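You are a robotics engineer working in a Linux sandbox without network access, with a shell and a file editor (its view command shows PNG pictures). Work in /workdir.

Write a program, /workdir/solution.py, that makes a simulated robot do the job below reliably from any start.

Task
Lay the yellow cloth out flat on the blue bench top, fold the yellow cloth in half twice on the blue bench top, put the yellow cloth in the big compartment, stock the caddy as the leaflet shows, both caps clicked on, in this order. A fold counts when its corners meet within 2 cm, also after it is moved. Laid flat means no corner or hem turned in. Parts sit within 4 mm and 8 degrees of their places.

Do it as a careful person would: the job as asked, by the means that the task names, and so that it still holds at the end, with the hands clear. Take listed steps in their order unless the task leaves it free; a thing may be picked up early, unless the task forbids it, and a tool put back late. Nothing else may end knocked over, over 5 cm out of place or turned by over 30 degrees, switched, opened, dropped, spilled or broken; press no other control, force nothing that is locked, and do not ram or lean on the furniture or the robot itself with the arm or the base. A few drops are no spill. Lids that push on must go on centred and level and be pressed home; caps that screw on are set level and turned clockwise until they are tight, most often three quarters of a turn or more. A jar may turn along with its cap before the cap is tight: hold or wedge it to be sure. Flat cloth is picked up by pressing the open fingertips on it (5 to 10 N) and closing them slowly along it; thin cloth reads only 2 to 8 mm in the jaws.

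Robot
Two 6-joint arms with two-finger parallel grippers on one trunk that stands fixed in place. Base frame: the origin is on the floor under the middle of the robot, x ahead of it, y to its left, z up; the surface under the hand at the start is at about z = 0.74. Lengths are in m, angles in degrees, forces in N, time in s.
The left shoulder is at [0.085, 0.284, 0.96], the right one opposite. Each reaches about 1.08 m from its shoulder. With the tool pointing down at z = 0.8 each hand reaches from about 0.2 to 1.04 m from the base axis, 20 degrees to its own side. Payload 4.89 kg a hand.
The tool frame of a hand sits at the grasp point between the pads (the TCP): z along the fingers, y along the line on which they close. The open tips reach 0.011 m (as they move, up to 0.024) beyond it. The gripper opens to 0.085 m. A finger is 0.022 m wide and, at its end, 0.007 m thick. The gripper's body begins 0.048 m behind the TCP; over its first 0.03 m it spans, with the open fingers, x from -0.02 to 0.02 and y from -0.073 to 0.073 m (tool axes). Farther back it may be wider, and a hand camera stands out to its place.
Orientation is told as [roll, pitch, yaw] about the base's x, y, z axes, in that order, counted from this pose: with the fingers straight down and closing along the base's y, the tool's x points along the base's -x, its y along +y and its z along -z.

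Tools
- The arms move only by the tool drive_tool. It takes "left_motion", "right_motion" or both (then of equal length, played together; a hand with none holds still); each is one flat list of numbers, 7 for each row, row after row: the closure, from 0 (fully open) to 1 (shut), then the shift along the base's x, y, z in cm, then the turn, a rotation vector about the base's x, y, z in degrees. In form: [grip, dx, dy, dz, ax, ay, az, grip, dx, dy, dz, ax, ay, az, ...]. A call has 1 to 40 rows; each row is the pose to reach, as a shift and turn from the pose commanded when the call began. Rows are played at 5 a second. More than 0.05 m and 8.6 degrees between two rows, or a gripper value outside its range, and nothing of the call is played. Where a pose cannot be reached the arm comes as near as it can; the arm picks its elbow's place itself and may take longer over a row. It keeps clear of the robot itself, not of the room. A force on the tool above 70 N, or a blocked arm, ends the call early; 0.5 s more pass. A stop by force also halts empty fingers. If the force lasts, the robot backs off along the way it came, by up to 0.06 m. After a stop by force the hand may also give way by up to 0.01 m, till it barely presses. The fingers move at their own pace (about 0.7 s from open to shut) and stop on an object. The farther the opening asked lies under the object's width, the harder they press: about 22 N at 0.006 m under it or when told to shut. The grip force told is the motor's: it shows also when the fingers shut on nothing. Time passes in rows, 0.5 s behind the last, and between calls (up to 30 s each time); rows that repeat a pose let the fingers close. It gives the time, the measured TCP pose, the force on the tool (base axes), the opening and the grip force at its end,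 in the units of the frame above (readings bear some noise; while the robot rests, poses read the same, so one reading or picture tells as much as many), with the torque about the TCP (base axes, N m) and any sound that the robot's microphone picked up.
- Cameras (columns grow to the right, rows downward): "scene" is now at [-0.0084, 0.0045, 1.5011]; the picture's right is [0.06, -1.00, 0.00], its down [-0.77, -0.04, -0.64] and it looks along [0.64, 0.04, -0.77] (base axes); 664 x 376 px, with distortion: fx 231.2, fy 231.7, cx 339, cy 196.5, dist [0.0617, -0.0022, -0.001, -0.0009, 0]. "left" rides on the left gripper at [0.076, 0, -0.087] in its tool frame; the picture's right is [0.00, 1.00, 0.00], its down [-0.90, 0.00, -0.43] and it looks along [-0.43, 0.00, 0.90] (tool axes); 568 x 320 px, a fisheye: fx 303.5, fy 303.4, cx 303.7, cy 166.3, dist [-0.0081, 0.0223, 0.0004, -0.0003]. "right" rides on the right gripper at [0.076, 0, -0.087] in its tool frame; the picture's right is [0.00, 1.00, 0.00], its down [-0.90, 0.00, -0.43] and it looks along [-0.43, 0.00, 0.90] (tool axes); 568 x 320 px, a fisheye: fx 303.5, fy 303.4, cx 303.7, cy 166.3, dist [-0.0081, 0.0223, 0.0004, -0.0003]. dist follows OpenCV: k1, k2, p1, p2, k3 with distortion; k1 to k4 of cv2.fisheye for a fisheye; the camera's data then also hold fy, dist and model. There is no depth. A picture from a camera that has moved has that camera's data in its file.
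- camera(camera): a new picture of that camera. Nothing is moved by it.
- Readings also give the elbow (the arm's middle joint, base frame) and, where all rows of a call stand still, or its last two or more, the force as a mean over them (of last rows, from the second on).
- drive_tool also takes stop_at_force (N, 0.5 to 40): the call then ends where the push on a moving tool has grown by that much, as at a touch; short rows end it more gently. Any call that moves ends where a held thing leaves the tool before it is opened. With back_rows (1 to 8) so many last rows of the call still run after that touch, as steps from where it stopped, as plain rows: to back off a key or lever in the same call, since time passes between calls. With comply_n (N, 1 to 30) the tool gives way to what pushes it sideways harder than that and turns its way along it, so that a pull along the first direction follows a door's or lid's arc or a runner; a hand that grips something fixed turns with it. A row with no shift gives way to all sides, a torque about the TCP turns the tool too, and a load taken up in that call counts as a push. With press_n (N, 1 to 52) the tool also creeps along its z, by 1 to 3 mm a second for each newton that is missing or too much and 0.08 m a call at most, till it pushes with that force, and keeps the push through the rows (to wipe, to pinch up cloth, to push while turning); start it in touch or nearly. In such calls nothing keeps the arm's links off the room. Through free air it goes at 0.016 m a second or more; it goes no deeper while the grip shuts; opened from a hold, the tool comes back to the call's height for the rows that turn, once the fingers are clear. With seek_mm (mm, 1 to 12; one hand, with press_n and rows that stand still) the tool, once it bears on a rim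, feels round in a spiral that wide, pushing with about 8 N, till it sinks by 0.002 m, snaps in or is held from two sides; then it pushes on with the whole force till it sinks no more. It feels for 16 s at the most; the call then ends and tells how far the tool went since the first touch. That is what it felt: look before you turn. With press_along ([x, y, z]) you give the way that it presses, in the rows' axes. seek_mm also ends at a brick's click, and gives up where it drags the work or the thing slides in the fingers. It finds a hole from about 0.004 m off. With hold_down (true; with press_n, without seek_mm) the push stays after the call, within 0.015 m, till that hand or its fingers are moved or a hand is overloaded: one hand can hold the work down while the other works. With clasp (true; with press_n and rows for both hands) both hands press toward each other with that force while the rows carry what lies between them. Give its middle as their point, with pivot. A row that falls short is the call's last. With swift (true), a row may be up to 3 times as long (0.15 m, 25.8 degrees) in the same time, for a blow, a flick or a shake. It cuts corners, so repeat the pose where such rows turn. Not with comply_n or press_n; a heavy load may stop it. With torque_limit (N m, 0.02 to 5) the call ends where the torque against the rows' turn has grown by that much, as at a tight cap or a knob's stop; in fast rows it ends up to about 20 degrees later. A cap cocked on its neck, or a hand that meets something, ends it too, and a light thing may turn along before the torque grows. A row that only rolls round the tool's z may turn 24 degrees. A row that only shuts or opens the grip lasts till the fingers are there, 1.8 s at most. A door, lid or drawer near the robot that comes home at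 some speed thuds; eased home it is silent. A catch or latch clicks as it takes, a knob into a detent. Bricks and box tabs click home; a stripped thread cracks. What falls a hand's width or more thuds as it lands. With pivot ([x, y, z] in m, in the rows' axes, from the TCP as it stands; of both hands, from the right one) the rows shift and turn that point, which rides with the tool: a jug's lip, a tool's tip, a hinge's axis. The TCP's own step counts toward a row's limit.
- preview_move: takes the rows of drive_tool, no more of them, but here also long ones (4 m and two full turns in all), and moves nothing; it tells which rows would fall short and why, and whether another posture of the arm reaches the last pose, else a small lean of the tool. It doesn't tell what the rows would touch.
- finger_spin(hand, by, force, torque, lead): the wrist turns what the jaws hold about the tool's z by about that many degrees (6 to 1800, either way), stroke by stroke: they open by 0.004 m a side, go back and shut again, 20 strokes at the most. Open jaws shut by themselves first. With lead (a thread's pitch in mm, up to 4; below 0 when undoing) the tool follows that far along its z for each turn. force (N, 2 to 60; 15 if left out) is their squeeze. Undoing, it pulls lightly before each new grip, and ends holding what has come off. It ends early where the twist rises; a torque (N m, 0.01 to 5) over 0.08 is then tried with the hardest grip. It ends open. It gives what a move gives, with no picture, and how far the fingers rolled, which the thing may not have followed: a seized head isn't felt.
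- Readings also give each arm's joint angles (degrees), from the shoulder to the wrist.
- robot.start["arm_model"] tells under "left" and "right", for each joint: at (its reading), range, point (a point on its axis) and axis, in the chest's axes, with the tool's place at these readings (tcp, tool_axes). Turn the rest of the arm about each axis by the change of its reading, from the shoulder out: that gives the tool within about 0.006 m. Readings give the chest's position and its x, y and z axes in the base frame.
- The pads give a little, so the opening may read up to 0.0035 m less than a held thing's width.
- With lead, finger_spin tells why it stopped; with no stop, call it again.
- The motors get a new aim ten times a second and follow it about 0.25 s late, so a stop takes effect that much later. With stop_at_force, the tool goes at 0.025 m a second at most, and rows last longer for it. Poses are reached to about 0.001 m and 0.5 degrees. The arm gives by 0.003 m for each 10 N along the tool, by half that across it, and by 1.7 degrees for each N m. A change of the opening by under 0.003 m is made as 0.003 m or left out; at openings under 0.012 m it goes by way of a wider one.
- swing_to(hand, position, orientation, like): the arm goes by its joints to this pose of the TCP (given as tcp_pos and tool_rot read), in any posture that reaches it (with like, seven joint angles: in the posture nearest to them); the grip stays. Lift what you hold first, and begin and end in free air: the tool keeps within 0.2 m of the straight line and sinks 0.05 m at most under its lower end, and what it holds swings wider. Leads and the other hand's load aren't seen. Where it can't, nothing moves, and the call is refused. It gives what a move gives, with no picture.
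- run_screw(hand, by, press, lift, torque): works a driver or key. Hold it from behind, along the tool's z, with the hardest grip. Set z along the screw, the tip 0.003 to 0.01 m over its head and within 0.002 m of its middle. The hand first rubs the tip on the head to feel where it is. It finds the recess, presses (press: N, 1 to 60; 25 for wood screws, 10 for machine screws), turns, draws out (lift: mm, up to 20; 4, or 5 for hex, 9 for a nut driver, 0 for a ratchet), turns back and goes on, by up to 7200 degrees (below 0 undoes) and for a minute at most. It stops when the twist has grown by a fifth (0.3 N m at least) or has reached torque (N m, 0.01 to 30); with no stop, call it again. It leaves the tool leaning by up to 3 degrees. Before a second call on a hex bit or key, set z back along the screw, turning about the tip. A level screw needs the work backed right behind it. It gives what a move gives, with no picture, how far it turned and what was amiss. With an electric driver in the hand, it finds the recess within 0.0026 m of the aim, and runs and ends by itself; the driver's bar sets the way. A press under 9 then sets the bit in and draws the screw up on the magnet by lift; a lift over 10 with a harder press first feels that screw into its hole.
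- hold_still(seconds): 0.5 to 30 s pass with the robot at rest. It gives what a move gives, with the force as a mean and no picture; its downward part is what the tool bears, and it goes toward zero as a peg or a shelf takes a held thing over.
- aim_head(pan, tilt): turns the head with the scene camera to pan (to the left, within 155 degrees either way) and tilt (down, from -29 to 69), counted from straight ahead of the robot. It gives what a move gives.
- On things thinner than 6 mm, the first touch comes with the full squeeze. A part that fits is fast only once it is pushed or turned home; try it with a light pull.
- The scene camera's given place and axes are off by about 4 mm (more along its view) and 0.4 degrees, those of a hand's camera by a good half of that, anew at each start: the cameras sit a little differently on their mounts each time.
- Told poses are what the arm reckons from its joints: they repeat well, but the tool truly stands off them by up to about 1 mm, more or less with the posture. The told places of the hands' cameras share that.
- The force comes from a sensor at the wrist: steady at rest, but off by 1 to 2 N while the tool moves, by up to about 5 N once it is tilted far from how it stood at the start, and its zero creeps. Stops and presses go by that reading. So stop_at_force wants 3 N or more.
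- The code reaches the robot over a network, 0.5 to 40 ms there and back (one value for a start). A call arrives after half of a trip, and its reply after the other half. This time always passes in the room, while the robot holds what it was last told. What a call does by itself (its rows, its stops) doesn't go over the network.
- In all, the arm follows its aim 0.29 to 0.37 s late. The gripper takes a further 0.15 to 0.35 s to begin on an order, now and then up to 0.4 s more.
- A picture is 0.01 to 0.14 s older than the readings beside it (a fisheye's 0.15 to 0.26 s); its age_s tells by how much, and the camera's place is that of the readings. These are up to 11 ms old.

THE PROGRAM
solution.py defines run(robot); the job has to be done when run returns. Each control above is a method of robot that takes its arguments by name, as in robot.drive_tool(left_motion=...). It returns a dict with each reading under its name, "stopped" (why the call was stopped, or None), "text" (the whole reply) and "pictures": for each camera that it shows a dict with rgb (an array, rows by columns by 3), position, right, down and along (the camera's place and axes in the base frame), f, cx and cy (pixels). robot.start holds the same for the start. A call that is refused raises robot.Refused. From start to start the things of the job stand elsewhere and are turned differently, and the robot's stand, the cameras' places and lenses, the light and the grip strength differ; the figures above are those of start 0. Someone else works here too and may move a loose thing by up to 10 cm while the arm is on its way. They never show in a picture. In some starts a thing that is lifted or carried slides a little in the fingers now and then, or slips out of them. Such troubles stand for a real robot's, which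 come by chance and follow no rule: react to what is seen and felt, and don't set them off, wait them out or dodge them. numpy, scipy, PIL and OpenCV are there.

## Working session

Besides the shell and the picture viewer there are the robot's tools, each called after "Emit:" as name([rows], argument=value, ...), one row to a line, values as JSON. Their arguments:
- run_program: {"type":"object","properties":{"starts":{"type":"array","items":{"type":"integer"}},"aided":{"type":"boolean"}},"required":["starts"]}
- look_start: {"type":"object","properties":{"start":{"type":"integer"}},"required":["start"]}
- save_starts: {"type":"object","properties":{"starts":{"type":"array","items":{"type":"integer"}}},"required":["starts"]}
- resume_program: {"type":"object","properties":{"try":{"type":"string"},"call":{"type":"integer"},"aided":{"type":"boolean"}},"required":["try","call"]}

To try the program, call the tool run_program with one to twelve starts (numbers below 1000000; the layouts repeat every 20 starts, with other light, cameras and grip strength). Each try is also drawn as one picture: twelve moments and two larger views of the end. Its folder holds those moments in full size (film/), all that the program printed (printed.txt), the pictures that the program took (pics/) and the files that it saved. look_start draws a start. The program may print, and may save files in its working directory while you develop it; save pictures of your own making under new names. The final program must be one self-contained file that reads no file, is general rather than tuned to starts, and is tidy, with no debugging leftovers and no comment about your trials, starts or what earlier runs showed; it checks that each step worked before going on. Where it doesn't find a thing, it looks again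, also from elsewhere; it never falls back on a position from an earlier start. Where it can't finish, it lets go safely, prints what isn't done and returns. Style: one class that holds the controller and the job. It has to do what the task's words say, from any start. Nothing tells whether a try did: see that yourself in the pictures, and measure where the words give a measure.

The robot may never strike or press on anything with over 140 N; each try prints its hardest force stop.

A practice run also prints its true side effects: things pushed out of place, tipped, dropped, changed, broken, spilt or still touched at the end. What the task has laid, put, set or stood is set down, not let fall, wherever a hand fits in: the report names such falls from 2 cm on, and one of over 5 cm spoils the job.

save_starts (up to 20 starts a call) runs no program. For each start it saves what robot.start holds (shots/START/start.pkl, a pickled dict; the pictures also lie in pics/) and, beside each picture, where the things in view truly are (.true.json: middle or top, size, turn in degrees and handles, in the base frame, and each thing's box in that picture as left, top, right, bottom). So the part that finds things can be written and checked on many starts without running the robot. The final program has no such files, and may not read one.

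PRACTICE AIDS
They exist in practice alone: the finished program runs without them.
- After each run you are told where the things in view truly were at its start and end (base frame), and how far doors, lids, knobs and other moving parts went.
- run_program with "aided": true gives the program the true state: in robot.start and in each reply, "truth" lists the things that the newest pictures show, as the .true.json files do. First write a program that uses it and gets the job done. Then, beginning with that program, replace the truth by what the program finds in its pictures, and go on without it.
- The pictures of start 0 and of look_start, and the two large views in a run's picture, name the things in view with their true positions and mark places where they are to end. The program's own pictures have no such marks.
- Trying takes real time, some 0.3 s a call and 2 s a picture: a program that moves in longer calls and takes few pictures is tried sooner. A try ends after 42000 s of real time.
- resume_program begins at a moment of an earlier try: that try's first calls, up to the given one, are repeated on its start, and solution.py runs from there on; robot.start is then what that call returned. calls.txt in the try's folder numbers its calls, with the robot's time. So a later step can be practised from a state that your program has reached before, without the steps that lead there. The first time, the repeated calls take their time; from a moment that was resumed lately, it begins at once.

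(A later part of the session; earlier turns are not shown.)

```bash
cd /workdir; cat src/00_head* src/10_geom* src/20_clothvis*
```

```text
"""Lay out, fold and stow the yellow cloth, then stock the cleaning caddy."""
import itertools
import math
from types import SimpleNamespace

import cv2
import numpy as np
from scipy import ndimage, optimize
from scipy.spatial.transform import Rotation

HANDS = ("left", "right")
SIDE = {"left": 1, "right": -1}
UP = np.array([0.0, 0.0, 1.0])
BENCH_Z = 0.74

# The robot.
ARM_BASE = {"left": np.array([0.06, 0.42, 0.96]), "right": np.array([0.06, -0.42, 0.96])}
ARM_LENGTH, WRIST_ASIDE, WRIST_LINK, TOOL_LENGTH = 0.817, 0.134, 0.1, 0.242
FULL_OPENING = 0.085
TIP = 0.024                                      # shut fingertips beyond the TCP
CAMERA_AT = np.array([-0.076, 0.0, 0.087])       # from the TCP of a hand that points down
CAMERA_TILT = 25.4
CALIBRATION_STANDS = {"left": ((0.18, 0), (0.15, -80), (0.15, 80), (0.32, 0)), "right": ((0.18, 60), (0.32, 0), (0.2, -20))}

# The cloth.
CLOTH, CLOTH_THICK = 0.295, 0.00105
HEM_BITE = 0.035                                 # how much cloth a pinch at a single hem takes
END_OPENING, END_BITE = 0.034, 0.027             # a pinch at the end of the halved cloth, and how much it takes
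FOLD_OPENING, FOLD_BITE = 0.026, 0.019           # the same at the outer fold
STRIP_HEADING, OVERHANG = 100, 0.030             # the halved cloth lies askew, one open corner out over the bench's edge
TRAIL = 0.131                                    # how far its open side ends behind the fingertips that draw it
SCOOP_HEADING, SCOOP_LEAN, SCOOP_TWIST = -80, 52, 12      # the right hand as it takes that corner, its camera clear of the trunk
SCOOP_OPENING, SCOOP_BITE = 0.082, 0.024
SCOOP_TRACK = 0.017                              # how far its lower fingertip's middle keeps from the edge
AXLE = 0.13                                      # how far behind the fingertips the folded cloth turns when it is drawn
LAYS = 16                                        # tries at laying it flat

# Ways of laying the held cloth down: how far the fingertips are before their goal, how high, and how they lean back.
LAY_BY_POINTS = ((0.38, 0.32, 0), (0.38, 0.294, 0), (0.282, 0.27, 0), (0.13, 0.122, 0), (0.015, 0.015, 0), (0, 0.009, 0))
LAY_BY_HEM = ((0.315, 0.295, 0), (0.315, 0.269, 0), (0.257, 0.245, 0), (0.119, 0.111, 0), (0.015, 0.015, 0), (0, 0.005, 0))
LAY_BY_ONE_POINT = ((0.42, 0.43, 0), (0.39, 0.38, 0), (0.18, 0.17, 0), (0, 0.009, 0))
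# The arc of the second fold: the share of the way, the fingertips' height, how far the right hand has rolled over,
# and how far the left one leans to let the right wrist pass.
FOLD_ARC = ((0.06, 0.04, 0, 6), (0.25, 0.085, 0, 12), (0.5, 0.108, 4, 14), (0.77, 0.075, 20, 10), (0.9, 0.04, 32, 4), (1, 0.016, 38, 0))

# The caddy. Its own axes run from its middle toward the insert, and to the left of that.
CADDY_HALF, CADDY_RIM, CADDY_FLOOR = (0.16, 0.1), 0.773, 0.748
INSERT_AT, INSERT_HALF, INSERT_TOP = (0.0975, 0.0), (0.0565, 0.094), 0.77
COMPARTMENT_AT, COMPARTMENT_HALF = (-0.059, 0.0), 0.094
HOLES = {"dust puffer": (0.128, 0.06, 0.01512), "spray bottle": (0.072, 0.06, 0.01714),
         "swab tube": (0.128, 0.0, 0.01212), "key brush": (0.072, 0.0, 0.01212), "gel pot": (0.1, -0.062, 0.02507)}
TRAY_HALF, TRAY_RIM, TRAY_FLOOR = (0.18, 0.045), 0.752, 0.744


# Colours as the logarithms of red over green, blue over green and brightness (the insert has 180): means, spreads.
COLOURS = {
    "red": ((1.25, -0.04, 5.1), (0.35, 0.15, 0.6)), "black": ((0.0, 0.0, 3.75), (0.2, 0.12, 0.35)),
    "blue": ((-0.42, 0.57, 4.9), (0.17, 0.13, 0.7)), "sky": ((-0.42, 0.22, 5.05), (0.25, 0.15, 0.45)),
    "white": ((0.0, -0.01, 5.5), (0.08, 0.08, 0.45)), "purple": ((0.42, 0.66, 4.9), (0.18, 0.2, 0.7)),
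    "orange": ((0.47, -0.86, 5.5), (0.15, 0.25, 0.5)), "green": ((-0.28, -0.21, 4.25), (0.16, 0.16, 0.4)),
    "brown": ((0.13, -0.085, 4.4), (0.06, 0.06, 0.3)), "steel": ((0.0, -0.02, 4.5), (0.12, 0.1, 0.5)),
}


def round_part(profile, rims, bands, mark, grip, squeeze=6, lean=0):
    """A turned part, in mm: (height, radius) pairs, its sharp rims, where its colours end, its most telling spot,
    the height at which it is held with how far the fingers reach past that, and how they squeeze and lean."""
    heights, radii = np.array(profile, float).T / 1000
    return SimpleNamespace(
        heights=heights, radii=radii, height=heights[-1], rims=np.array(rims) / 1000, bands=bands,
        mark=mark / 1000, colour=next(name for top, name in bands if top >= mark),
        grip=grip[0] / 1000, depth=grip[1] / 1000, width=2 * np.interp(grip[0] / 1000, heights, radii),
        squeeze=squeeze / 1000, lean=lean)


# In the leaflet's order.
PARTS = {
    "dust puffer": round_part(
        [(0, 14), (25, 14), (32, 17.7), (40, 21), (50, 22.5), (60, 21), (68, 16.7), (74, 10.5), (77, 5.5), (82, 5), (112, 2)],
        [0], [(77, "red"), (112, "black")], mark=50, grip=(50, 14), squeeze=10, lean=28),
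    "spray bottle": round_part(
        [(0, 16), (70, 16), (75, 14.3), (78, 11.5), (81, 11.5), (81.1, 9), (89, 9), (89.1, 6), (100, 6)],
        [0], [(78, "sky"), (100, "white")], mark=88, grip=(54, 10)),
    "spray cap": round_part([(0, 11), (24, 11)], [0, 24], [(24, "blue")], mark=15, grip=(18, 11)),
    "swab tube": round_part([(0, 11), (70, 11), (70.1, 9.7), (79, 9.7)], [0], [(79, "white")], mark=72, grip=(52, 10)),
    "key brush": round_part(
        [(0, 10.7), (48, 10.7), (49, 10), (60, 10), (76, 13), (81, 11.5), (83, 8)],
        [0], [(48, "green"), (59, "steel"), (83, "brown")], mark=74, grip=(42, 11)),
    "tube cap": round_part([(0, 12), (16, 12)], [0, 16], [(16, "purple")], mark=11, grip=(11, 7)),
    "gel pot": round_part(
        [(0, 24), (30, 24), (30.1, 25), (44, 25)], [0, 30.1, 44], [(30, "steel"), (44, "orange")], mark=40, grip=(36, 7)),
}
CAP_SEATS = {"spray cap": ("spray bottle", 0.081), "tube cap": ("swab tube", 0.071)}


# ---------------------------------------------------------------- geometry

def unit(v):
    v = np.asarray(v, float)
    return v / (np.linalg.norm(v, axis=-1, keepdims=True) + 1e-12)


def dist(a, b):
    return float(np.linalg.norm(np.asarray(a, float) - b))


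def xyz(xy, z):
    return np.array([xy[0], xy[1], z], float)


def heading(v):
    return math.degrees(math.atan2(v[1], v[0]))


def way(degrees):
    return np.array([math.cos(math.radians(degrees)), math.sin(math.radians(degrees))])


def across(v):
    """The plane vector v turned a quarter to the left."""
    return np.array([-v[1], v[0]])


def wrap(degrees, period=360.0):
    return (degrees + period / 2) % period - period / 2


def placed(frame, local):
    """Points given in a frame (x, y, yaw), in the base's axes."""
    local = np.asarray(local, float)
    return frame[:2] + local[..., :1] * way(frame[2]) + local[..., 1:2] * way(frame[2] + 90)


def seen_from(frame, points):
    """Points of the base's plane in a frame's own axes."""
    return (np.asarray(points)[..., :2] - frame[:2]) @ np.array([way(frame[2]), way(frame[2] + 90)]).T


def yawed(degrees):
    return Rotation.from_euler("z", degrees, degrees=True)


def pitched(degrees):
    return Rotation.from_euler("y", degrees, degrees=True)


def yaw_of(rot):
    return wrap(heading(rot.apply([0, 1, 0])) - 90)


def rectangle(half, step=0.004):
    """Points round a rectangle about the origin."""
    corners = np.array([(1, 1), (-1, 1), (-1, -1), (1, -1), (1, 1)]) * half
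    return np.vstack([np.linspace(a, b, round(dist(a, b) / step), endpoint=False) for a, b in zip(corners, corners[1:])])


def bezier(*points, count=16):
    """Points along the smooth curve that these points steer."""
    shares, order = np.linspace(0, 1, count)[:, None], len(points) - 1
    return sum(math.comb(order, k) * shares ** k * (1 - shares) ** (order - k) * point for k, point in enumerate(points))


def at_height(points, z):
    return np.insert(np.asarray(points, float), 2, z, -1)


def leaned(rot, toward, degrees):
    """rot, tipped so that the fingers point by so many degrees toward a direction in the plane."""
    axis = np.cross(-UP, xyz(unit(toward[:2]), 0))
    return Rotation.from_rotvec(axis * degrees, degrees=True) * rot


def closure(opening):
    return float(np.clip(1 - opening / FULL_OPENING, 0, 1))


def tip_reach(opening):
    """How far the fingertips reach beyond the TCP; they swing on an arc as they open."""
    return 0.0245 - 0.057 + math.sqrt(0.057 ** 2 - (opening / 2 - 0.0055) ** 2)


def hand_boxes(opening):
    """Boxes (low corner, high corner) that cover a hand that points down, from its TCP."""
    half, tip = opening / 2, -tip_reach(opening)
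    boxes = [(0.011, half + 0.008, 0.0, 0.005), (0.011, half + 0.016, 0.005, 0.035), (0.02, half + 0.028, 0.035, 0.048),
             (0.02, min(half + 0.045, 0.073), 0.048, 0.062), (0.02, 0.073, 0.062, 0.098), (0.045, 0.073, 0.098, 0.13),
             (0.05, 0.05, 0.13, 0.33)]
    camera = (-0.105, -0.03, 0.061), (-0.04, 0.03, 0.125)
    return np.array([((-x, -y, tip + low), (x, y, tip + high)) for x, y, low, high in boxes] + [camera])


def hand_points(pos, rot, opening, count=2):
    shares = np.array(list(itertools.product(np.linspace(0, 1, count), repeat=3)))
    return pos + rot.apply(np.vstack([low + shares * (high - low) for low, high in hand_boxes(opening)]))


def hand_clearance(points, pos, rot, opening):
    """How far a hand keeps from some points."""
    local, boxes = rot.inv().apply(points - pos)[:, None], hand_boxes(opening)
    return float(np.linalg.norm(np.maximum(np.maximum(boxes[:, 0] - local, local - boxes[:, 1]), 0), axis=-1).min())


def arm_heading(hand, wrist):
    """The direction of the plane in which the arm stands when its wrist is at this place."""
    wrist = wrist - ARM_BASE[hand]
    aside = math.asin(WRIST_ASIDE / max(np.hypot(*wrist[:2]), WRIST_ASIDE))
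    return heading(wrist) + SIDE[hand] * math.degrees(aside)


def arm_slack(hand, pos, rot):
    """How far the arm is from being stretched out, or from meeting the body, with the tool at this pose."""
    fingers = rot.apply(-UP)
    wrist = pos - TOOL_LENGTH * fingers
    normal = xyz(way(arm_heading(hand, wrist) + 90), 0)
    joint = wrist + SIDE[hand] * WRIST_ASIDE * normal - WRIST_LINK * unit(np.cross(fingers, normal))
    return min(ARM_LENGTH - dist(joint, ARM_BASE[hand]), dist(wrist[:2], ARM_BASE[hand][:2]) - 0.262 + 0.22 * (pos[2] - 0.78))


def within_reach(hand, pos, rot, toward=None, slack=0.015):
    """rot, leaned away from the arm's base (or toward a direction) or back as little as the reach needs."""
    if toward is None:
        toward = pos - ARM_BASE[hand] if dist(pos[:2], ARM_BASE[hand][:2]) > 0.55 else way(180)
    best = -np.inf, rot
    for degrees in range(0, 60, 2):
        turn = leaned(rot, toward, degrees)
        best = max(best, (arm_slack(hand, pos, turn), turn), key=lambda choice: choice[0])
        if best[0] >= slack:
            break
    return best[1]


def tips_at(hand, tip, rot):
    """The pose that has the shut fingertips at a place, leaning as far as the reach needs."""
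    rot = within_reach(hand, tip + TIP * rot.apply(UP), rot, slack=0.02)
    return tip + TIP * rot.apply(UP), rot


def scoop_pose(tip, opening):
    """The pose of the right hand as it points along the bench's edge, with its lower fingertip at a place."""
    rot = leaned(yawed(SCOOP_HEADING + 90), way(SCOOP_HEADING), SCOOP_LEAN) * yawed(SCOOP_TWIST)
    return tip + rot.apply([0, -opening / 2, tip_reach(max(opening, 0.011))]), rot


def scoop_path(hem):
    """The lower fingertip's way down past an overhanging hem, in under it and up."""
    return [xyz(hem + [0, aside], BENCH_Z + up)
            for aside, up in ((0.014, 0.04), (0.014, -0.044), (-SCOOP_BITE, -0.044), (-SCOOP_BITE, 0.002))]


# ---------------------------------------------------------------- cameras

def finger_shadow(view, pos, rot, opening):
    """The pixels that a hand's own fingers hide."""
    shadow = np.zeros(view.rgb.shape[:2], np.uint8)
    half, tip = opening / 2, -tip_reach(opening)
    pieces = ([(0.011, half, half + 0.0075, tip), (0.011, half, half + 0.012, tip + 0.036)],
              [(0.013, half + 0.002, half + 0.022, tip + 0.035), (0.018, half, half + 0.04, tip + 0.06)])
    for side, piece in itertools.product((1, -1), pieces):
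        points = [(x, side * y, z) for wide, *ys, z in piece for x in (-wide, wide) for y in ys]
        cv2.fillConvexPoly(shadow, cv2.convexHull(np.int32(project(view, pos + rot.apply(points)).round())), 1)
    return grown(shadow, 2)


def make_view(picture):
    u, _, vt = np.linalg.svd(np.array([picture["right"], picture["down"], picture["along"]], float))
    return SimpleNamespace(
        rgb=np.asarray(picture["rgb"], np.float32), origin=np.array(picture["position"], float),
        axes=u @ vt, focal=np.array([picture["f"], picture.get("fy", picture["f"])], float),
        centre=np.array([picture["cx"], picture["cy"]], float),
        dist=np.r_[np.array(picture.get("dist", []), float), np.zeros(5)][:5],
        fisheye=picture.get("model") == "fisheye", valid=np.ones(np.shape(picture["rgb"])[:2], np.float32))


def project(view, points):
    x, y, z = np.moveaxis((np.asarray(points, float) - view.origin) @ view.axes.T, -1, 0)
    k = view.dist
    if view.fisheye:
        r = np.hypot(x, y) + 1e-12
        angle = np.arctan2(r, z)
        scale = angle * np.polyval([k[3], k[2], k[1], k[0], 1], angle ** 2) / r
        u, v = x * scale, y * scale
    else:
        x, y = x / np.maximum(z, 1e-3), y / np.maximum(z, 1e-3)
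        r2 = np.minimum(x * x + y * y, 9.0)
        scale = np.polyval([k[4], k[1], k[0], 1], r2)
        u = x * scale + 2 * k[2] * x * y + k[3] * (r2 + 2 * x * x)
        v = y * scale + 2 * k[3] * x * y + k[2] * (r2 + 2 * y * y)
    return np.stack([u, v], -1) * view.focal + view.centre


def trimmed(view, trim):
    """The view with its camera shifted and turned a little, in the camera's own axes."""
    return SimpleNamespace(**{**vars(view), "origin": view.origin + trim[:3] @ view.axes,
                              "axes": Rotation.from_rotvec(trim[3:]).as_matrix() @ view.axes})


def read_picture(image, uv, outside=0.0):
    """The values of a picture, or of a map of its size, at a row or a table of pixels."""
    values = cv2.remap(image, np.float32(uv).reshape(-1, uv.shape[-2], 2), None, cv2.INTER_LINEAR, borderValue=outside)
    return values.reshape(uv.shape[:-1] + image.shape[2:])


def make_grid(centre, half, step):
    """A map of a level plane: rows run along x, columns along y."""
    half = np.broadcast_to(np.asarray(half, float), 2)
    shape = tuple(int(n) for n in np.round(2 * half / step))
    corner = np.asarray(centre[:2], float) - half + step / 2
    return SimpleNamespace(corner=corner, step=step, shape=shape,
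                           xy=corner + step * np.moveaxis(np.indices(shape), 0, -1))


def read_map(grid, image, xy, outside=0.0):
    cells = (np.asarray(xy, float) - grid.corner) / grid.step
    values = ndimage.map_coordinates(np.asarray(image, np.float32), cells.reshape(-1, 2).T, order=1, cval=outside)
    return values.reshape(cells.shape[:-1])


def from_above(view, grid, z=BENCH_Z):
    """The picture redrawn on a level plane; black where the camera doesn't see it."""
    return read_picture(view.rgb, project(view, at_height(grid.xy, z)))


def blobs(mask, least=1):
    """The connected parts of a mask, largest first."""
    labels, count = ndimage.label(mask)
    sizes = np.bincount(labels.ravel(), minlength=count + 1)[1:]
    return [labels == k + 1 for k in np.argsort(-sizes) if sizes[k] >= least]


def disc(radius):
    radius = int(round(radius))
    return cv2.getStructuringElement(cv2.MORPH_ELLIPSE, (2 * radius + 1, 2 * radius + 1))


def grown(mask, radius):
    return cv2.dilate(mask.astype(np.uint8), disc(radius)) > 0


def shrunk(mask, radius):
    return cv2.erode(mask.astype(np.uint8), disc(radius)) > 0


# ---------------------------------------------------------------- seeing the cloth

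def yellowness(rgb):
    """Above 0 on yellow, about 0 on grey and below 0 on blue, whatever the brightness."""
    r, g, b = np.moveaxis(rgb, -1, 0)
    return (np.minimum(r, g) - b) / (r + g + b + 30)


def is_bench(rgb, blueness=0.055):
    r, g, b = np.moveaxis(rgb, -1, 0)
    return ((b - r) / (r + g + b + 30) > blueness) & (g > r) & (b > 25)


def cloth_mask(rgb, step):
    """The cloth in a picture from above with cells of this size."""
    smooth = cv2.GaussianBlur(rgb, (0, 0), max(0.5, 0.0008 / step))
    yellow = yellowness(smooth)
    hue = smooth[..., 1] / (smooth[..., 0] + 1)
    parts = [m for m in blobs((yellow > 0.17) & (hue > 0.55), 0.0006 / step ** 2) if np.median(hue[m]) > 0.62]
    if not parts:
        return np.zeros(yellow.shape, bool)
    main = max(parts, key=lambda m: m.sum() * min(np.median(hue[m]) - 0.6, 0.1))
    near = grown(main, max(1, 0.003 / step))
    return ndimage.binary_fill_holes(main | (near & (yellow > 0.09)))


def outline(grid, mask):
    """The mask's outer edge, anticlockwise, with a point every millimetre."""
    found = cv2.findContours(mask.astype(np.uint8), cv2.RETR_EXTERNAL, cv2.CHAIN_APPROX_NONE)[0]
    edge = max(found, key=len)[:, 0, ::-1] * grid.step + grid.corner
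    edge = ndimage.gaussian_filter1d(edge, 1.0, axis=0, mode="wrap")
    if np.sum(edge[:, 0] * np.roll(edge[:, 1], -1) - edge[:, 1] * np.roll(edge[:, 0], -1)) < 0:
        edge = edge[::-1]
    edge = np.vstack([edge, edge[:1]])
    run = np.r_[0, np.cumsum(np.linalg.norm(np.diff(edge, axis=0), axis=1))]
    marks = np.arange(0, run[-1], 0.001)
    return np.stack([np.interp(marks, run, edge[:, k]) for k in range(2)], -1)


def fit_line(points):
    """A line through the points: a point on it, its direction (first to last) and the worst miss."""
    middle = points.mean(0)
    direction = np.linalg.eigh((points - middle).T @ (points - middle))[1][:, 1]
    direction = direction * np.sign(direction @ (points[-1] - points[0]) + 1e-12)
    return middle, direction, float(np.abs((points - middle) @ across(direction)).max())


def crossing(p, u, q, v):
    return p + u * ((q - p) @ across(v)) / (u @ across(v) + 1e-12)


def outline_corners(edge, bare):
    """The pointed places of an outline. bare(points) tells where the cloth is seen to end."""
    count, span = len(edge), 10
    back, forth = unit(np.roll(edge, span, 0) - edge), unit(np.roll(edge, -span, 0) - edge)
    angle = np.degrees(np.arctan2(forth[:, 0] * back[:, 1] - forth[:, 1] * back[:, 0], (back * forth).sum(1))) % 360
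    outside = edge + 0.005 * unit((np.roll(edge, -2, 0) - np.roll(edge, 2, 0)) @ [[0, -1], [1, 0]])
    free = bare(outside) > 0.5
    corners = []
    for i in np.flatnonzero((angle < 140) & (angle <= ndimage.minimum_filter1d(angle, 17, mode="wrap"))):
        if free[(i + np.arange(-9, 10)) % count].mean() < 0.75:
            continue
        arms = []
        for side in (1, -1):
            points = edge[(i + side * np.arange(3, min(320, count // 2))) % count]
            length = 9
            while length + 3 < len(points) and fit_line(points[:length + 3])[2] < 0.001 + 0.012 * length / 1000:
                length += 3
            arms.append((*fit_line(points[:min(length, 24)])[:2], (length + 3) / 1000))
        (p, u, long_u), (q, v, long_v) = arms
        opening = math.degrees(math.atan2(across(u) @ v, u @ v)) % 360
        tip = crossing(p, u, q, v) if 25 < opening < 155 else edge[i]
        blunt = float(np.linalg.norm(edge[(i + np.arange(-6, 7)) % count] - tip, axis=1).min())
        corners.append(SimpleNamespace(
            at=tip if blunt < 0.004 else edge[i], inward=unit(u + v), sides=(u, v), angle=opening, blunt=blunt,
            lengths=(long_u, long_v), height=None))
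    return corners


def picture_corners(view, grid):
    """The cloth's mask, where there is none for sure, and its outline's corners, as one picture shows them."""
    mask = cloth_mask(from_above(view, grid), grid.step)
    bare = (read_picture(view.valid, project(view, at_height(grid.xy, BENCH_Z))) > 0.9) & ~mask
    return mask, bare, outline_corners(outline(grid, mask), lambda p: read_map(grid, bare, p)) if mask.any() else []


def sight_lines_meet(first, p, second, q):
    """Where the lines from two cameras to points of the bench come closest, and how close."""
    u, v = unit(xyz(p, BENCH_Z) - first.origin), unit(xyz(q, BENCH_Z) - second.origin)
    s, t = np.linalg.lstsq(np.stack([u, -v], 1), second.origin - first.origin, rcond=None)[0]
    a, b = first.origin + s * u, second.origin + t * v
    return (a + b) / 2, dist(a, b)


def see_cloth(views, centre):
    """The cloth's footprint and pointed places, with their heights, from two pictures."""
    grid = make_grid(centre, 0.3, 0.001)
    (mask_a, bare_a, corners_a), (mask_b, bare_b, corners_b) = (picture_corners(v, grid) for v in views)
    parts = blobs((mask_a | mask_b) & ~bare_a & ~bare_b, 1500)
    if not parts:
        return None
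    pairs = []
    for a, b in itertools.product(corners_a, corners_b):
        point, miss = sight_lines_meet(views[0], a.at, views[1], b.at)
        height = point[2] - BENCH_Z
        if miss < 0.004 and -0.008 < height < 0.06 and a.inward @ b.inward > 0.75:
            pairs.append((miss + 0.05 * abs(height), a, b, point))
    corners, used = [], set()
    for _, a, b, point in sorted(pairs, key=lambda pair: pair[0]):
        if id(a) not in used and id(b) not in used:
            used |= {id(a), id(b)}
            corners.append(SimpleNamespace(at=point[:2], inward=unit(a.inward + b.inward),
                                           odds=true_corner_odds(a, b, point[2] - BENCH_Z)))
    mask, edge = parts[0], outline(grid, parts[0])
    centre = grid.xy[mask].mean(0)
    for angle in range(0, 360, 30):
        tip = edge[np.argmax(edge @ way(angle))]
        if all(dist(tip, corner.at) > 0.03 for corner in corners):
            near = grid.xy[mask & (np.linalg.norm(grid.xy - tip, axis=-1) < 0.03)]
            corners.append(SimpleNamespace(at=tip, inward=unit(near.mean(0) - tip), odds=0.0))
    return SimpleNamespace(grid=grid, mask=mask, edge=edge, corners=corners, centre=centre, quad=fit_quad(edge),
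                           spread=mask.sum() * (grid.step / CLOTH) ** 2)


def true_corner_odds(first, second, height):
    """Near 1 for a pointed place that two pictures show like one of the cloth's own corners, free and flat."""
    angle, blunt = (first.angle + second.angle) / 2, (first.blunt + second.blunt) / 2
    square = math.exp(-((angle - 90) / 22) ** 2 - ((first.angle - second.angle) / 25) ** 2)
    low = 1 / (1 + (max(height - 0.004, 0) / 0.014) ** 2)
    sharp = 1 / (1 + (max(blunt - 0.002, 0) / 0.0015) ** 2)
    roomy = min(1.0, 0.4 + np.maximum(first.lengths, second.lengths).min() / 0.04)
    return square * low * sharp * roomy


def fit_quad(edge):
    """Four straight sides for an outline: their corners, anticlockwise, and how far the outline strays from them."""
    corners = cv2.boxPoints(cv2.minAreaRect(np.float32(1000 * edge))).astype(float) / 1000
    if across(corners[1] - corners[0]) @ (corners[2] - corners[1]) < 0:
        corners = corners[::-1]
    for _ in range(2):
        lines = []
        for a, b in zip(corners, np.roll(corners, -1, 0)):
            along, inward = seen_from(np.r_[a, heading(b - a)], edge).T
            points = edge[(np.abs(along / dist(a, b) - 0.5) < 0.4) & (np.abs(inward) < 0.03)]
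            if len(points) < 0.5 * dist(a, b) / 0.001:
                return None
            lines.append(fit_line(points))
        corners = np.array([crossing(*before[:2], *line[:2]) for before, line in zip(lines[-1:] + lines, lines)])
    return SimpleNamespace(corners=corners, sides=np.linalg.norm(np.roll(corners, -1, 0) - corners, axis=1),
                           wavy=max(line[2] for line in lines),
                           blunt=max(np.linalg.norm(edge - corner, axis=1).min() for corner in corners))


def corners_from(cloth, facing):
    """The corners of the cloth's outline, anticlockwise, beginning with the side that faces a direction."""
    corners = cloth.quad.corners
    return np.roll(corners, -np.argmax(unit(np.roll(corners, -1, 0) - corners) @ across(facing)), 0)


def reach_of(cloth, start, direction, breadth=0.012):
    """Where the cloth ends on a track that leads from a place in a direction."""
    along, aside = seen_from(np.r_[start, heading(direction)], cloth.edge).T
    return start + along[np.abs(aside) < max(breadth, np.abs(aside).min() + 0.004)].max() * direction


def is_flat(cloth, retries):
    """Tells if the cloth lies flat, no corner or hem turned in. A tip that stays curled through retries is let pass."""
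    quad, leeway = cloth.quad, min(retries, 3)
    return (quad is not None and quad.sides.min() > CLOTH - 0.01 and np.ptp(quad.sides) < 0.011
            and quad.blunt < 0.007 + 0.0016 * leeway and quad.wavy < 0.005 + 0.0008 * leeway)


def has_sides(cloth, short, long):
    """Tells if the cloth's outline is a rectangle of these sides, as nearly as corners that meet leave it."""
    quad = cloth.quad
    if quad is None or quad.wavy > 0.009:
        return False
    excess = np.sort(quad.sides) - [short, short, long, long]
    return -0.03 < excess.min() and excess.max() < 0.016


def is_halved(cloth):
    return has_sides(cloth, CLOTH / 2, CLOTH)


def is_quartered(cloth):
    return has_sides(cloth, CLOTH / 2, CLOTH / 2)


def runs_along(cloth, a, b):
    """The share of the straight line between two places that follows the cloth's outline."""
    line = np.linspace(a, b, 20)
    return float((np.linalg.norm(line[:, None] - cloth.edge[::3], axis=-1).min(1) < 0.009).mean())


def has_moved(cloth, view, spot):
    """Tells if a picture shows the cloth's outline near a spot elsewhere than it was."""
    grid = make_grid(spot, 0.08, 0.002)
    top, was = from_above(view, grid, BENCH_Z + 0.003), read_map(cloth.grid, cloth.mask, grid.xy) > 0.5
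    return bool(shrunk(np.where(was, is_bench(top, 0.03), yellowness(top) > 0.17), 3).sum() > 25)
```

```bash
cd /workdir; cat src/40_motion*; head -c 16000 src/50_cloth*
```

```text
class CaddyJob:
    """The controller of both arms and the job that they do."""

    def __init__(self, robot):
        self.robot = robot
        self.reading = robot.start
        self.pos, self.rot = {}, {}
        self.grip = {hand: closure(self.gap(hand)) if self.gap(hand) > 0.01 else 1.0 for hand in HANDS}
        for hand in HANDS:
            self.adopt_measured_pose(hand)
        self.clicks = 0
        self.trim = {hand: np.zeros(6) for hand in HANDS}
        self.white = None
        self.caddy = self.tray = None
        self.parts, self.stocked = {}, set()
        self.free_grid = make_grid((0.7, 0.0), (0.55, 0.8), 0.004)
        self.free = np.zeros(self.free_grid.shape, bool)
        self.zone = self.bench_edge = self.cloth_at = None
        self.laid_toward = np.zeros(2)

    # ------------------------------------------------------------ readings

    def gap(self, hand):
        return self.reading[hand + "_finger_gap"]

    def force(self, hand):
        return np.array(self.reading[hand + "_wrist_force"], float)

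    def measured(self, hand):
        return (np.array(self.reading[hand + "_tcp_pos"], float),
                Rotation.from_euler("xyz", self.reading[hand + "_tool_rot"], degrees=True))

    def adopt_measured_pose(self, hand):
        """Take the commanded pose from the readings, allowing for how the arm gives under a push."""
        pos, self.rot[hand] = self.measured(hand)
        force, fingers = self.force(hand), self.rot[hand].apply(-UP)
        give = 0.00015 * (force + fingers * (force @ fingers))
        self.pos[hand] = pos - give if np.linalg.norm(force) > 2.5 else pos

    def look(self, camera):
        view = make_view(self.robot.camera(camera=camera)["pictures"][camera])
        if camera in HANDS:
            view = trimmed(view, self.trim[camera])
            view.valid = np.float32(~finger_shadow(view, *self.measured(camera), self.gap(camera)))
        if self.zone is None:
            top = cv2.GaussianBlur(from_above(view, self.free_grid), (0, 0), 0.6)
            self.free |= is_bench(top) | grown(cloth_mask(top, self.free_grid.step), 2)
        return view

    # ------------------------------------------------------------ moving

    def motion(self, hand, rows):
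        return [float(number) for grip, pos, rot in rows
                for number in (grip, *(100 * (pos - self.pos[hand])), *(rot * self.rot[hand].inv()).as_rotvec(degrees=True))]

    def drive(self, rows, **options):
        """Play rows of (closure, position, rotation) for one or both hands; tells if all were played."""
        count = max(map(len, rows.values()))
        for first in range(0, count, 40):
            motions = {}
            for hand, poses in rows.items():
                poses = (poses + poses[-1:] * count)[first:min(first + 40, count)]
                motions[hand + "_motion"] = self.motion(hand, poses)
                self.grip[hand], self.pos[hand], self.rot[hand] = poses[-1]
            self.reading = self.robot.drive_tool(**motions, **options)
            self.clicks += any(sound in str(self.reading.get("heard")) for sound in ("snap", "click"))
            cut_short = bool(self.reading["stopped"])
            for hand in rows:
                pos, rot = self.measured(hand)
                off, turned = dist(pos, self.pos[hand]), math.degrees((rot * self.rot[hand].inv()).magnitude())
                loaded = np.linalg.norm(self.force(hand)) > 2.5
                cut_short |= "press_n" not in options and (off > 0.008 + 0.01 * loaded or turned > 4)
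                cut_short |= "approached as far as" in self.reading["text"]
                if cut_short or "press_n" in options or (not loaded and (off > 0.0015 or turned > 0.8)):
                    self.adopt_measured_pose(hand)
            if cut_short:
                for hand in rows:
                    self.adopt_measured_pose(hand)
                return False
        return True

    def rows_through(self, stations, step=0.04):
        """Rows that lead the hands together through stations, each {hand: (position, rotation, closure)}."""
        now = {hand: (self.pos[hand], self.rot[hand], self.grip[hand]) for hand in set().union(*stations)}
        rows = {hand: [] for hand in now}
        for station in stations:
            goal = {hand: tuple(old if new is None else new
                                for old, new in itertools.zip_longest(now[hand], station.get(hand, ())))
                    for hand in now}
            turn = {hand: (goal[hand][1] * now[hand][1].inv()).as_rotvec(degrees=True) for hand in now}
            count = max(math.ceil(max(dist(goal[hand][0], now[hand][0]) / step, np.linalg.norm(turn[hand]) / 8, 0.5))
                        for hand in now)
            for hand, share in itertools.product(now, np.arange(1, count + 1) / count):
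                rows[hand].append((goal[hand][2], now[hand][0] + share * (goal[hand][0] - now[hand][0]),
                                   Rotation.from_rotvec(share * turn[hand], degrees=True) * now[hand][1]))
            now = goal
        return rows

    def follow(self, *stations, step=0.04, **options):
        """Lead the hands through stations; tells if they got to the last one."""
        return self.drive(self.rows_through(stations, step), **options)

    def move(self, hand, pos=None, rot=None, grip=None, **options):
        return self.follow({hand: (pos, rot, grip)}, **options)

    def press(self, hands, force, rows, **options):
        """Push straight down with a force for so many rows."""
        return self.drive({hand: [(self.grip[hand], self.pos[hand], self.rot[hand])] * rows for hand in hands},
                          press_n=force, press_along=[0, 0, -1], **options)

    def route(self, goals, height):
        """Stations that take the hands up to a safe height, across and down to {hand: (position, rotation, closure)}."""
        stations = [{} for _ in range(4)]
        for hand, (pos, rot, *grip) in goals.items():
            ends = [(xyz(p, max(p[2], height)), r) for p, r in ((self.pos[hand], self.rot[hand]), (pos, rot))]
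            yaws = [wrap(yaw_of(r) - arm_heading(hand, p)) + arm_heading(hand, p) for p, r in ends]
            leans = [(yawed(-yaw) * r).as_rotvec() for yaw, (_, r) in zip(yaws, ends)]
            for station, share in zip(stations, np.linspace(0, 1, 4)):
                place, yaw, lean = ((1 - share) * a + share * b for a, b in ((ends[0][0], ends[1][0]), yaws, leans))
                turn = within_reach(hand, place, yawed(yaw) * Rotation.from_rotvec(lean))
                station[hand] = (place, turn, *grip) if share else (place, turn)
        return stations + [goals, goals]

    def can_travel(self, goals, height):
        """Tells if the arms can get to their goals without meeting each other or the body."""
        stations = self.route(goals, height)
        motions = {hand + "_motion": self.motion(hand, [(0.5, *station[hand][:2]) for station in stations]) for hand in goals}
        return "fall short" not in self.robot.preview_move(**motions)["text"]

    def draw_back(self, hand, height):
        """Bring a hand a little toward its own shoulder, away from the other one and from the end of its reach."""
        home = xyz(ARM_BASE[hand][:2] + [0.4, 0.0], max(self.pos[hand][2], height))
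        self.move(hand, self.pos[hand] + 0.02 * UP + 0.02 * unit(home - self.pos[hand]))
        self.move(hand, xyz(self.pos[hand], home[2]))
        self.move(hand, self.pos[hand] + min(0.15, dist(home, self.pos[hand])) * unit(home - self.pos[hand]))

    def travel(self, goals, height):
        """Take the hands to their goals over a safe height; where they are held up, draw back and try again."""
        if self.follow(*self.route(goals, height)):
            return True
        for hand in HANDS:
            self.draw_back(hand, height)
        return all(self.follow(*self.route({hand: goal}, height)) for hand, goal in goals.items())

    # ------------------------------------------------------------ looking at the cloth

    def spot_cloth(self, view):
        """The cloth's middle and breadth, roughly, in one picture."""
        mask = cloth_mask(from_above(view, self.free_grid, BENCH_Z + 0.005), self.free_grid.step)
        if mask.sum() * self.free_grid.step ** 2 < 0.003:
            return None
        points = self.free_grid.xy[mask]
        return (points.min(0) + points.max(0)) / 2, float(np.ptp(points, axis=0).max())

    def search_cloth(self):
        """Look for the cloth with the head, then with each hand."""
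        self.park(*HANDS)
        found = self.spot_cloth(self.look("scene"))
        for hand, x in itertools.product(HANDS[::-1], (0.45, 0.7)):
            found = found or self.spot_cloth(self.view_from(hand, np.array([x, 0.25 * SIDE[hand]]), 0.4))
        return found

    def view_cloth(self, aside):
        """A picture from straight above, a little to one side, with the left hand out of the way."""
        centre, breadth = self.cloth_at
        height = float(np.clip(1.6 * breadth, 0.33, 0.5))
        rot = leaned(yawed(-90), way(90), CAMERA_TILT)
        pos = xyz(centre + height * np.array([aside, -0.21]), BENCH_Z + height) - rot.apply(CAMERA_AT)
        goals = {"right": (pos, within_reach("right", pos, rot), 0.0)}
        if self.pos["left"][1] < centre[1] + 0.35:
            goals["left"] = np.array([0.45, centre[1] + 0.45, 1.05]), yawed(0), 0.0
        self.travel(goals, 0.9)
        return self.look("right")

    def survey_cloth(self):
        """The cloth as two pictures show it; looks again from elsewhere if it isn't where it was left."""
        for _ in range(4):
            self.cloth_at = self.cloth_at or self.search_cloth()
            if self.cloth_at is None:
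                return None
            first, (centre, breadth) = self.view_cloth(-0.16), self.cloth_at
            self.cloth_at = self.spot_cloth(first)
            if self.cloth_at and abs(self.cloth_at[0][1] - centre[1]) + (self.cloth_at[1] - breadth) / 2 < 0.045:
                cloth = see_cloth([first, self.view_cloth(0.16)], self.cloth_at[0])
                if cloth:
                    return cloth
        return None

    def choose_zone(self):
        """The middle of a free piece of bench, near the robot, to lay the cloth on."""
        grid = self.free_grid
        self.free = ndimage.binary_closing(self.free, iterations=3)
        for pose in self.parts.values():
            self.free &= np.linalg.norm(grid.xy - pose[0][:2], axis=-1) > 0.04
        overhung = self.free | np.roll(self.free, -round(0.03 / grid.step), 0)
        margin = ndimage.distance_transform_cdt(np.pad(overhung, 1))[1:-1, 1:-1] * grid.step - CLOTH / 2
        worth = np.minimum(margin, 0.085) - 0.25 * np.linalg.norm(grid.xy, axis=-1)
        best = np.unravel_index(np.argmax(worth), grid.shape)
        self.zone = grid.xy[best]
        self.bench_edge = grid.xy[np.flatnonzero(~self.free[:best[0], best[1]]).max(initial=0), best[1], 0] + 0.014
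        self.feel_edge()
        return margin[best] > 0

    def feel_edge(self):
        """Find the bench's near edge more exactly, by touching it with the right hand's shut fingers."""
        start = np.array([self.bench_edge - 0.036, -0.16, BENCH_Z + TIP - 0.008])
        self.travel({"right": (start + 0.02 * UP, yawed(0), 1.0)}, 0.9)
        if self.move("right", start, step=0.004, stop_at_force=4):
            self.move("right", start + [0.04, 0, 0], step=0.0013, stop_at_force=3)
            if self.reading["stopped"]:
                self.bench_edge = self.measured("right")[0][0] + 0.011
        self.follow({"right": (start,)}, {"right": (start + 0.08 * UP,)}, step=0.02)

    # ------------------------------------------------------------ handling the cloth

    def tip_of(self, hand):
        return self.pos[hand] - TIP * self.rot[hand].apply(UP)

    def has_cloth(self, hand):
        return self.grip[hand] == 1.0 and self.gap(hand) > 0.0007

    def pinch_turns(self, grasps, turn=0.0):
        """For {hand: (spot, closing direction, opening)}, rotations that keep the hands clear, also after a turn."""
        obstacles, choices = self.obstacles(), {}
        for hand, (spot, closing, opening) in grasps.items():
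            tip, choices[hand] = xyz(spot, self.floor_at(spot) + 0.004), []
            near = obstacles[np.linalg.norm(obstacles[:, :2] - spot, axis=1) < 0.25]
            for flip, pitch in itertools.product((-90, 90), (0, -6, 6, -12, 12, -20, 20)):
                wanted = yawed(heading(closing) + flip) * pitched(pitch)
                pos, rot = tips_at(hand, tip, wanted)
                wrist = wrap(heading(closing) + flip - arm_heading(hand, pos))
                cost = (pitch / 25) ** 2 + math.degrees((rot * wanted.inv()).magnitude()) / 8 + abs(wrist) / 1000
                if max(abs(wrist), abs(wrist + turn)) < 150 and (
                        len(near) == 0 or hand_clearance(near, pos, rot, opening) > 0.006):
                    choices[hand].append((cost, pos, rot, opening))
        best = (3.0, None)
        for chosen in itertools.product(*choices.values()):
            cost = sum(choice[0] for choice in chosen)
            if len(chosen) == 2 and cost < best[0]:
                room = min(hand_clearance(hand_points(*a[1:], 4), *b[1:]) for a, b in (chosen, chosen[::-1]))
                cost += 40 * max(0.038 - room, 0) + 3 * (room < 0.015)
            if cost < best[0]:
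                best = cost, {hand: choice[2] for hand, choice in zip(grasps, chosen)}
        return best[1]

    def pinch_pose(self, grasp, rot, up, layers, gap=None):
        """The pose of a hand over its grasp. At a side of several layers it leans, so that the outer finger
        sweeps the bench while the inner one stays where it pins them."""
        spot, outward, opening = grasp
        floor, gap = self.floor_at(spot) + up, gap or opening
        if not layers:
            return xyz(spot, floor) + TIP * rot.apply(UP), rot
        lean = leaned(yawed(0), -outward, math.degrees(math.atan2(layers * (CLOTH_THICK + 0.0003), opening)))
        pin = xyz(spot - outward * opening / 2, floor + layers * CLOTH_THICK)
        return pin + lean.apply(xyz(outward * gap / 2, 0) + tip_reach(gap) * rot.apply(UP)), lean * rot

    def closing_rows(self, hand, grasp, rot, layers, slide):
        """Rows that shut a hand from where it stands: step by step on several layers, else after a slide."""
        opening = grasp[2]
        if not layers:
            steps = [(opening, share) for share in ((0, 0, 0, 0.5, 1, 1) if slide.any() else (0, 0))] + [(0, 1)] * 2
            return [(closure(gap), self.pos[hand] + share * slide, rot) for gap, share in steps]
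        gaps = np.linspace(opening, 0.0145, math.floor((opening - 0.0145) / 0.0032) + 1)
        asked = [opening] * 2 + list(np.repeat(gaps[1:], 2)) + [0] * 4
        reached = [opening] * 2 + list(np.linspace(opening, gaps[-1], 2 * len(gaps) - 1)) + [0.01, 0.006, 0.006]
        return [(closure(ask), *self.pinch_pose(grasp, rot, 0, layers, gap)) for ask, gap in zip(asked, reached)]

    def pinch(self, grasps, rots, unmoved=None, gather=0.0, layers=0):
        """Press the open hands on the cloth, slide them together by a length, shut them and lift them a little.

        With a survey given, the hands shut only if the cloth still lies as surveyed."""
        middle = np.mean([spot for spot, _, _ in grasps.values()], 0)

        def station(hands, up, opening=True):
            return {hand: (*self.pinch_pose(grasps[hand], rots[hand], up, layers), closure(grasps[hand][2]) if opening else None)
                    for hand in hands}

        if not self.travel(station(grasps, 0.05), 0.9):
            return False
        empty = list(grasps)
        for attempt in range(2):
            self.follow(station(empty, 0.015), step=0.02)
            if not self.follow(station(empty, 0.0025 if layers else 0.004), step=0.005):
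                break
            if unmoved and not attempt and any(has_moved(unmoved, self.look(hand), grasps[hand][0]) for hand in empty):
                break
            self.drive({hand: self.closing_rows(hand, grasps[hand], rots[hand], layers, xyz(gather * unit(middle - grasps[hand][0]), 0))
                        for hand in empty}, press_n=7 + 2 * attempt, press_along=[0, 0, -1])
            self.follow({hand: (self.tip_of(hand) + 0.025 * UP + TIP * rots[hand].apply(UP), rots[hand]) for hand in empty},
                        step=0.012)
            empty = [hand for hand in grasps if not self.has_cloth(hand)]
            if not empty:
                return True
            self.follow(station(empty, 0.025))
        self.follow(station(grasps, 0.01, opening=False), step=0.012)
        self.let_go(grasps)
        return False

    def let_go(self, hands, opening=0.04):
        """Open the hands and lift them clear; cloth that is still held up is first brought down on the free bench."""
        tips = {hand: self.tip_of(hand) for hand in hands}
        if any(self.has_cloth(hand) and (tip[2] > BENCH_Z + 0.04 or tip[0] < self.bench_edge + 0.03) for hand, tip in tips.items()):
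            shift = xyz(self.zone - np.mean(list(tips.values()), 0)[:2], 0)
            self.carry(*({hand: tips_at(hand, xyz(tip + share * shift, max(tip[2], 0.9)), self.rot[hand])
                          for hand, tip in tips.items()} for share in (0, 1)))
            self.carry({hand: tips_at(hand, xyz(self.tip_of(hand), BENCH_Z + 0.015), self.rot[hand]) for hand in hands})
        self.open_and_leave(hands, opening)

    def open_and_leave(self, hands, opening, onward=(0, 0)):
        self.follow({hand: (None, None, closure(opening)) for hand in hands})
        self.follow(*({hand: (self.pos[hand] + xyz(onward, up),) for hand in hands} for up in (0.01, 0.06)), step=0.015)

    def carry(self, *stations, step=0.03):
        """Follow stations with the cloth; if a hand loses it on the way, go on with the other."""
        for station in [None] + [stations[-1]] * 2:
            if self.follow(*(stations if station is None else [station]), step=step):
                return True
            if max(np.linalg.norm(self.force(hand)) for hand in stations[0]) > 15:
                break
        return False

    def swing_cloth(self, middle, line, height):
        """Lift the held cloth and take both hands, as one, to a middle, with the left toward a heading."""
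        tips, rots = {hand: self.tip_of(hand) for hand in HANDS}, dict(self.rot)
        start = (tips["left"] + tips["right"]) / 2
        turn = wrap(line - heading(tips["left"] - tips["right"]))
        stations = []
        for share in np.linspace(0, 1, 5):
            z = min(height, start[2] + 0.13 + 1.5 * share * (height - start[2]))
            centre, rot = xyz(start + share * (xyz(middle, 0) - start), z), yawed(share * turn)
            stations.append({hand: tips_at(hand, centre + xyz(rot.apply(tips[hand] - start), 0), rot * rots[hand])
                             for hand in HANDS})
        return self.carry(*stations), {hand: yawed(turn) * rots[hand] for hand in HANDS}

    def pull_taut(self):
        """Draw the hands apart till the cloth between them is straight."""
        line = unit(self.tip_of("left") - self.tip_of("right"))
        more = line * (0.37 - dist(self.tip_of("left"), self.tip_of("right"))) / 2
        self.follow({hand: (self.pos[hand] + SIDE[hand] * more,) for hand in HANDS}, step=0.0013, stop_at_force=3)
        tension = max((self.force("right") - self.force("left")) @ line / 2, 0)
        self.follow({hand: (self.pos[hand] - SIDE[hand] * line * (0.001 + 0.0005 * tension),) for hand in HANDS})

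    def lay_down(self, ends, rots, forward, path, floor=BENCH_Z):
        """Lower the hanging cloth while drawing it forward, so that it trails flat behind the hands."""
        stations = [{hand: tips_at(hand, xyz(end - back * forward, floor + up), leaned(rots[hand], -forward, lean))
                     for hand, end in ends.items()} for back, up, lean in path]
        return self.carry(stations[0]) and self.carry(*stations[1:], step=0.02 if path[0][1] > 0.25 else 0.012)

    def over_edge(self, end):
        """Where the cloth waits, still over the bench, before it is drawn over the near edge to a place."""
        return np.array([self.bench_edge + 0.12, end[1]])

    def edge_path(self, end, height):
        """The way out past the bench's near edge, down, and on to a place; the edge smooths what trails over it."""
        back = end[0] - self.bench_edge
        upright = max(back - 0.15, 0.015)
        return (back + 0.06, height, 10), (back + 0.06, 0.04, 30), (back, 0.018, 30), (upright, 0.015, 0), (0, 0.013, 0)

    def pair_ends(self, middle, line):
        half = way(line) * dist(self.tip_of("left")[:2], self.tip_of("right")[:2]) / 2
        return {hand: middle + SIDE[hand] * half for hand in HANDS}

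    # ------------------------------------------------------------ laying the cloth flat

    def point_grasp(self, cloth, corner):
        """A pinch across a pointed place, short of its tip, where both fingers find cloth."""
        closing = across(corner.inward)
        for depth in np.arange(0.016 + 0.014 * (corner.odds > 0.2), 0.045, 0.002):
            spot = corner.at + depth * corner.inward
            if read_map(cloth.grid, cloth.mask, [spot + 0.024 * closing, spot - 0.024 * closing]).min() > 0.5:
                return spot, closing, 0.045
        return corner.at + 0.028 * corner.inward, closing, 0.06

    def hem_grasp(self, cloth, corner, other, outward):
        """A pinch across a straight piece of hem, near a corner but clear of its tip; None if there is no such piece."""
        line = unit(other - corner)
        along, out = (cloth.edge - corner) @ line, (cloth.edge - corner) @ outward
        for inset in np.arange(0.03, 0.075, 0.006):
            hem = out[(np.abs(out) < 0.04) & (np.abs(along - inset) < 0.011)]
            if len(hem) and np.ptp(hem) < 0.006:
                return corner + inset * line + (hem.max() - 0.015) * outward, outward, 0.04
        return None

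    def cloth_holds(self, cloth, tried):
        """Ways to hold the cloth with both hands: their worth, the grasps, the side's outward direction, if it is a hem."""
        sides = []
        if cloth.quad and cloth.spread > 0.72:
            ends = [SimpleNamespace(at=at, odds=max(corner.odds * (dist(corner.at, at) < 0.015) for corner in cloth.corners))
                    for at in cloth.quad.corners]
            sides = [(ends[k], ends[(k + step) % 4], True) for k in range(4) for step in (1, -1)]
        for a, b, is_side in sides + [(a, b, False) for a, b in itertools.permutations(cloth.corners, 2)]:
            apart, hem, line = dist(a.at, b.at), runs_along(cloth, a.at, b.at), unit(a.at - b.at)
            if apart < 0.14 or line[1] < -0.25:
                continue
            outward = across(line) * np.sign(across(line) @ (a.at - cloth.centre))
            worth = (a.odds + 0.06 + 0.3 * is_side) * (b.odds + 0.06 + 0.3 * is_side) * (1 + 2 * hem ** 2)
            worth *= 0.15 + math.exp(-((CLOTH - apart) / 0.05) ** 2) if cloth.spread > 0.6 else min(apart, 0.24)
            worth *= (0.05 if apart > 1.05 * CLOTH else 1) * (1 + 0.3 * line[1] + 0.1 * line[0])
            worth *= 4 ** -(hem * outward @ self.laid_toward)
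            worth *= 0.4 ** sum(dist(corner.at, spot) < 0.04 for corner in (a, b) for spot in tried)
            grasps = [self.hem_grasp(cloth, one.at, other.at, outward) for one, other in ((a, b), (b, a))]
            true_hem = hem > 0.9 and abs(apart / CLOTH - 0.97) < 0.06 and min(a.odds, b.odds) > 0.15
            if all(grasps) and (true_hem or is_side and hem > 0.7 and 0.8 < apart / CLOTH < 1.06):
                yield worth * (10 if cloth.spread > 0.72 else 1.5), grasps, outward, True
            elif not is_side:
                yield worth, [self.point_g
```

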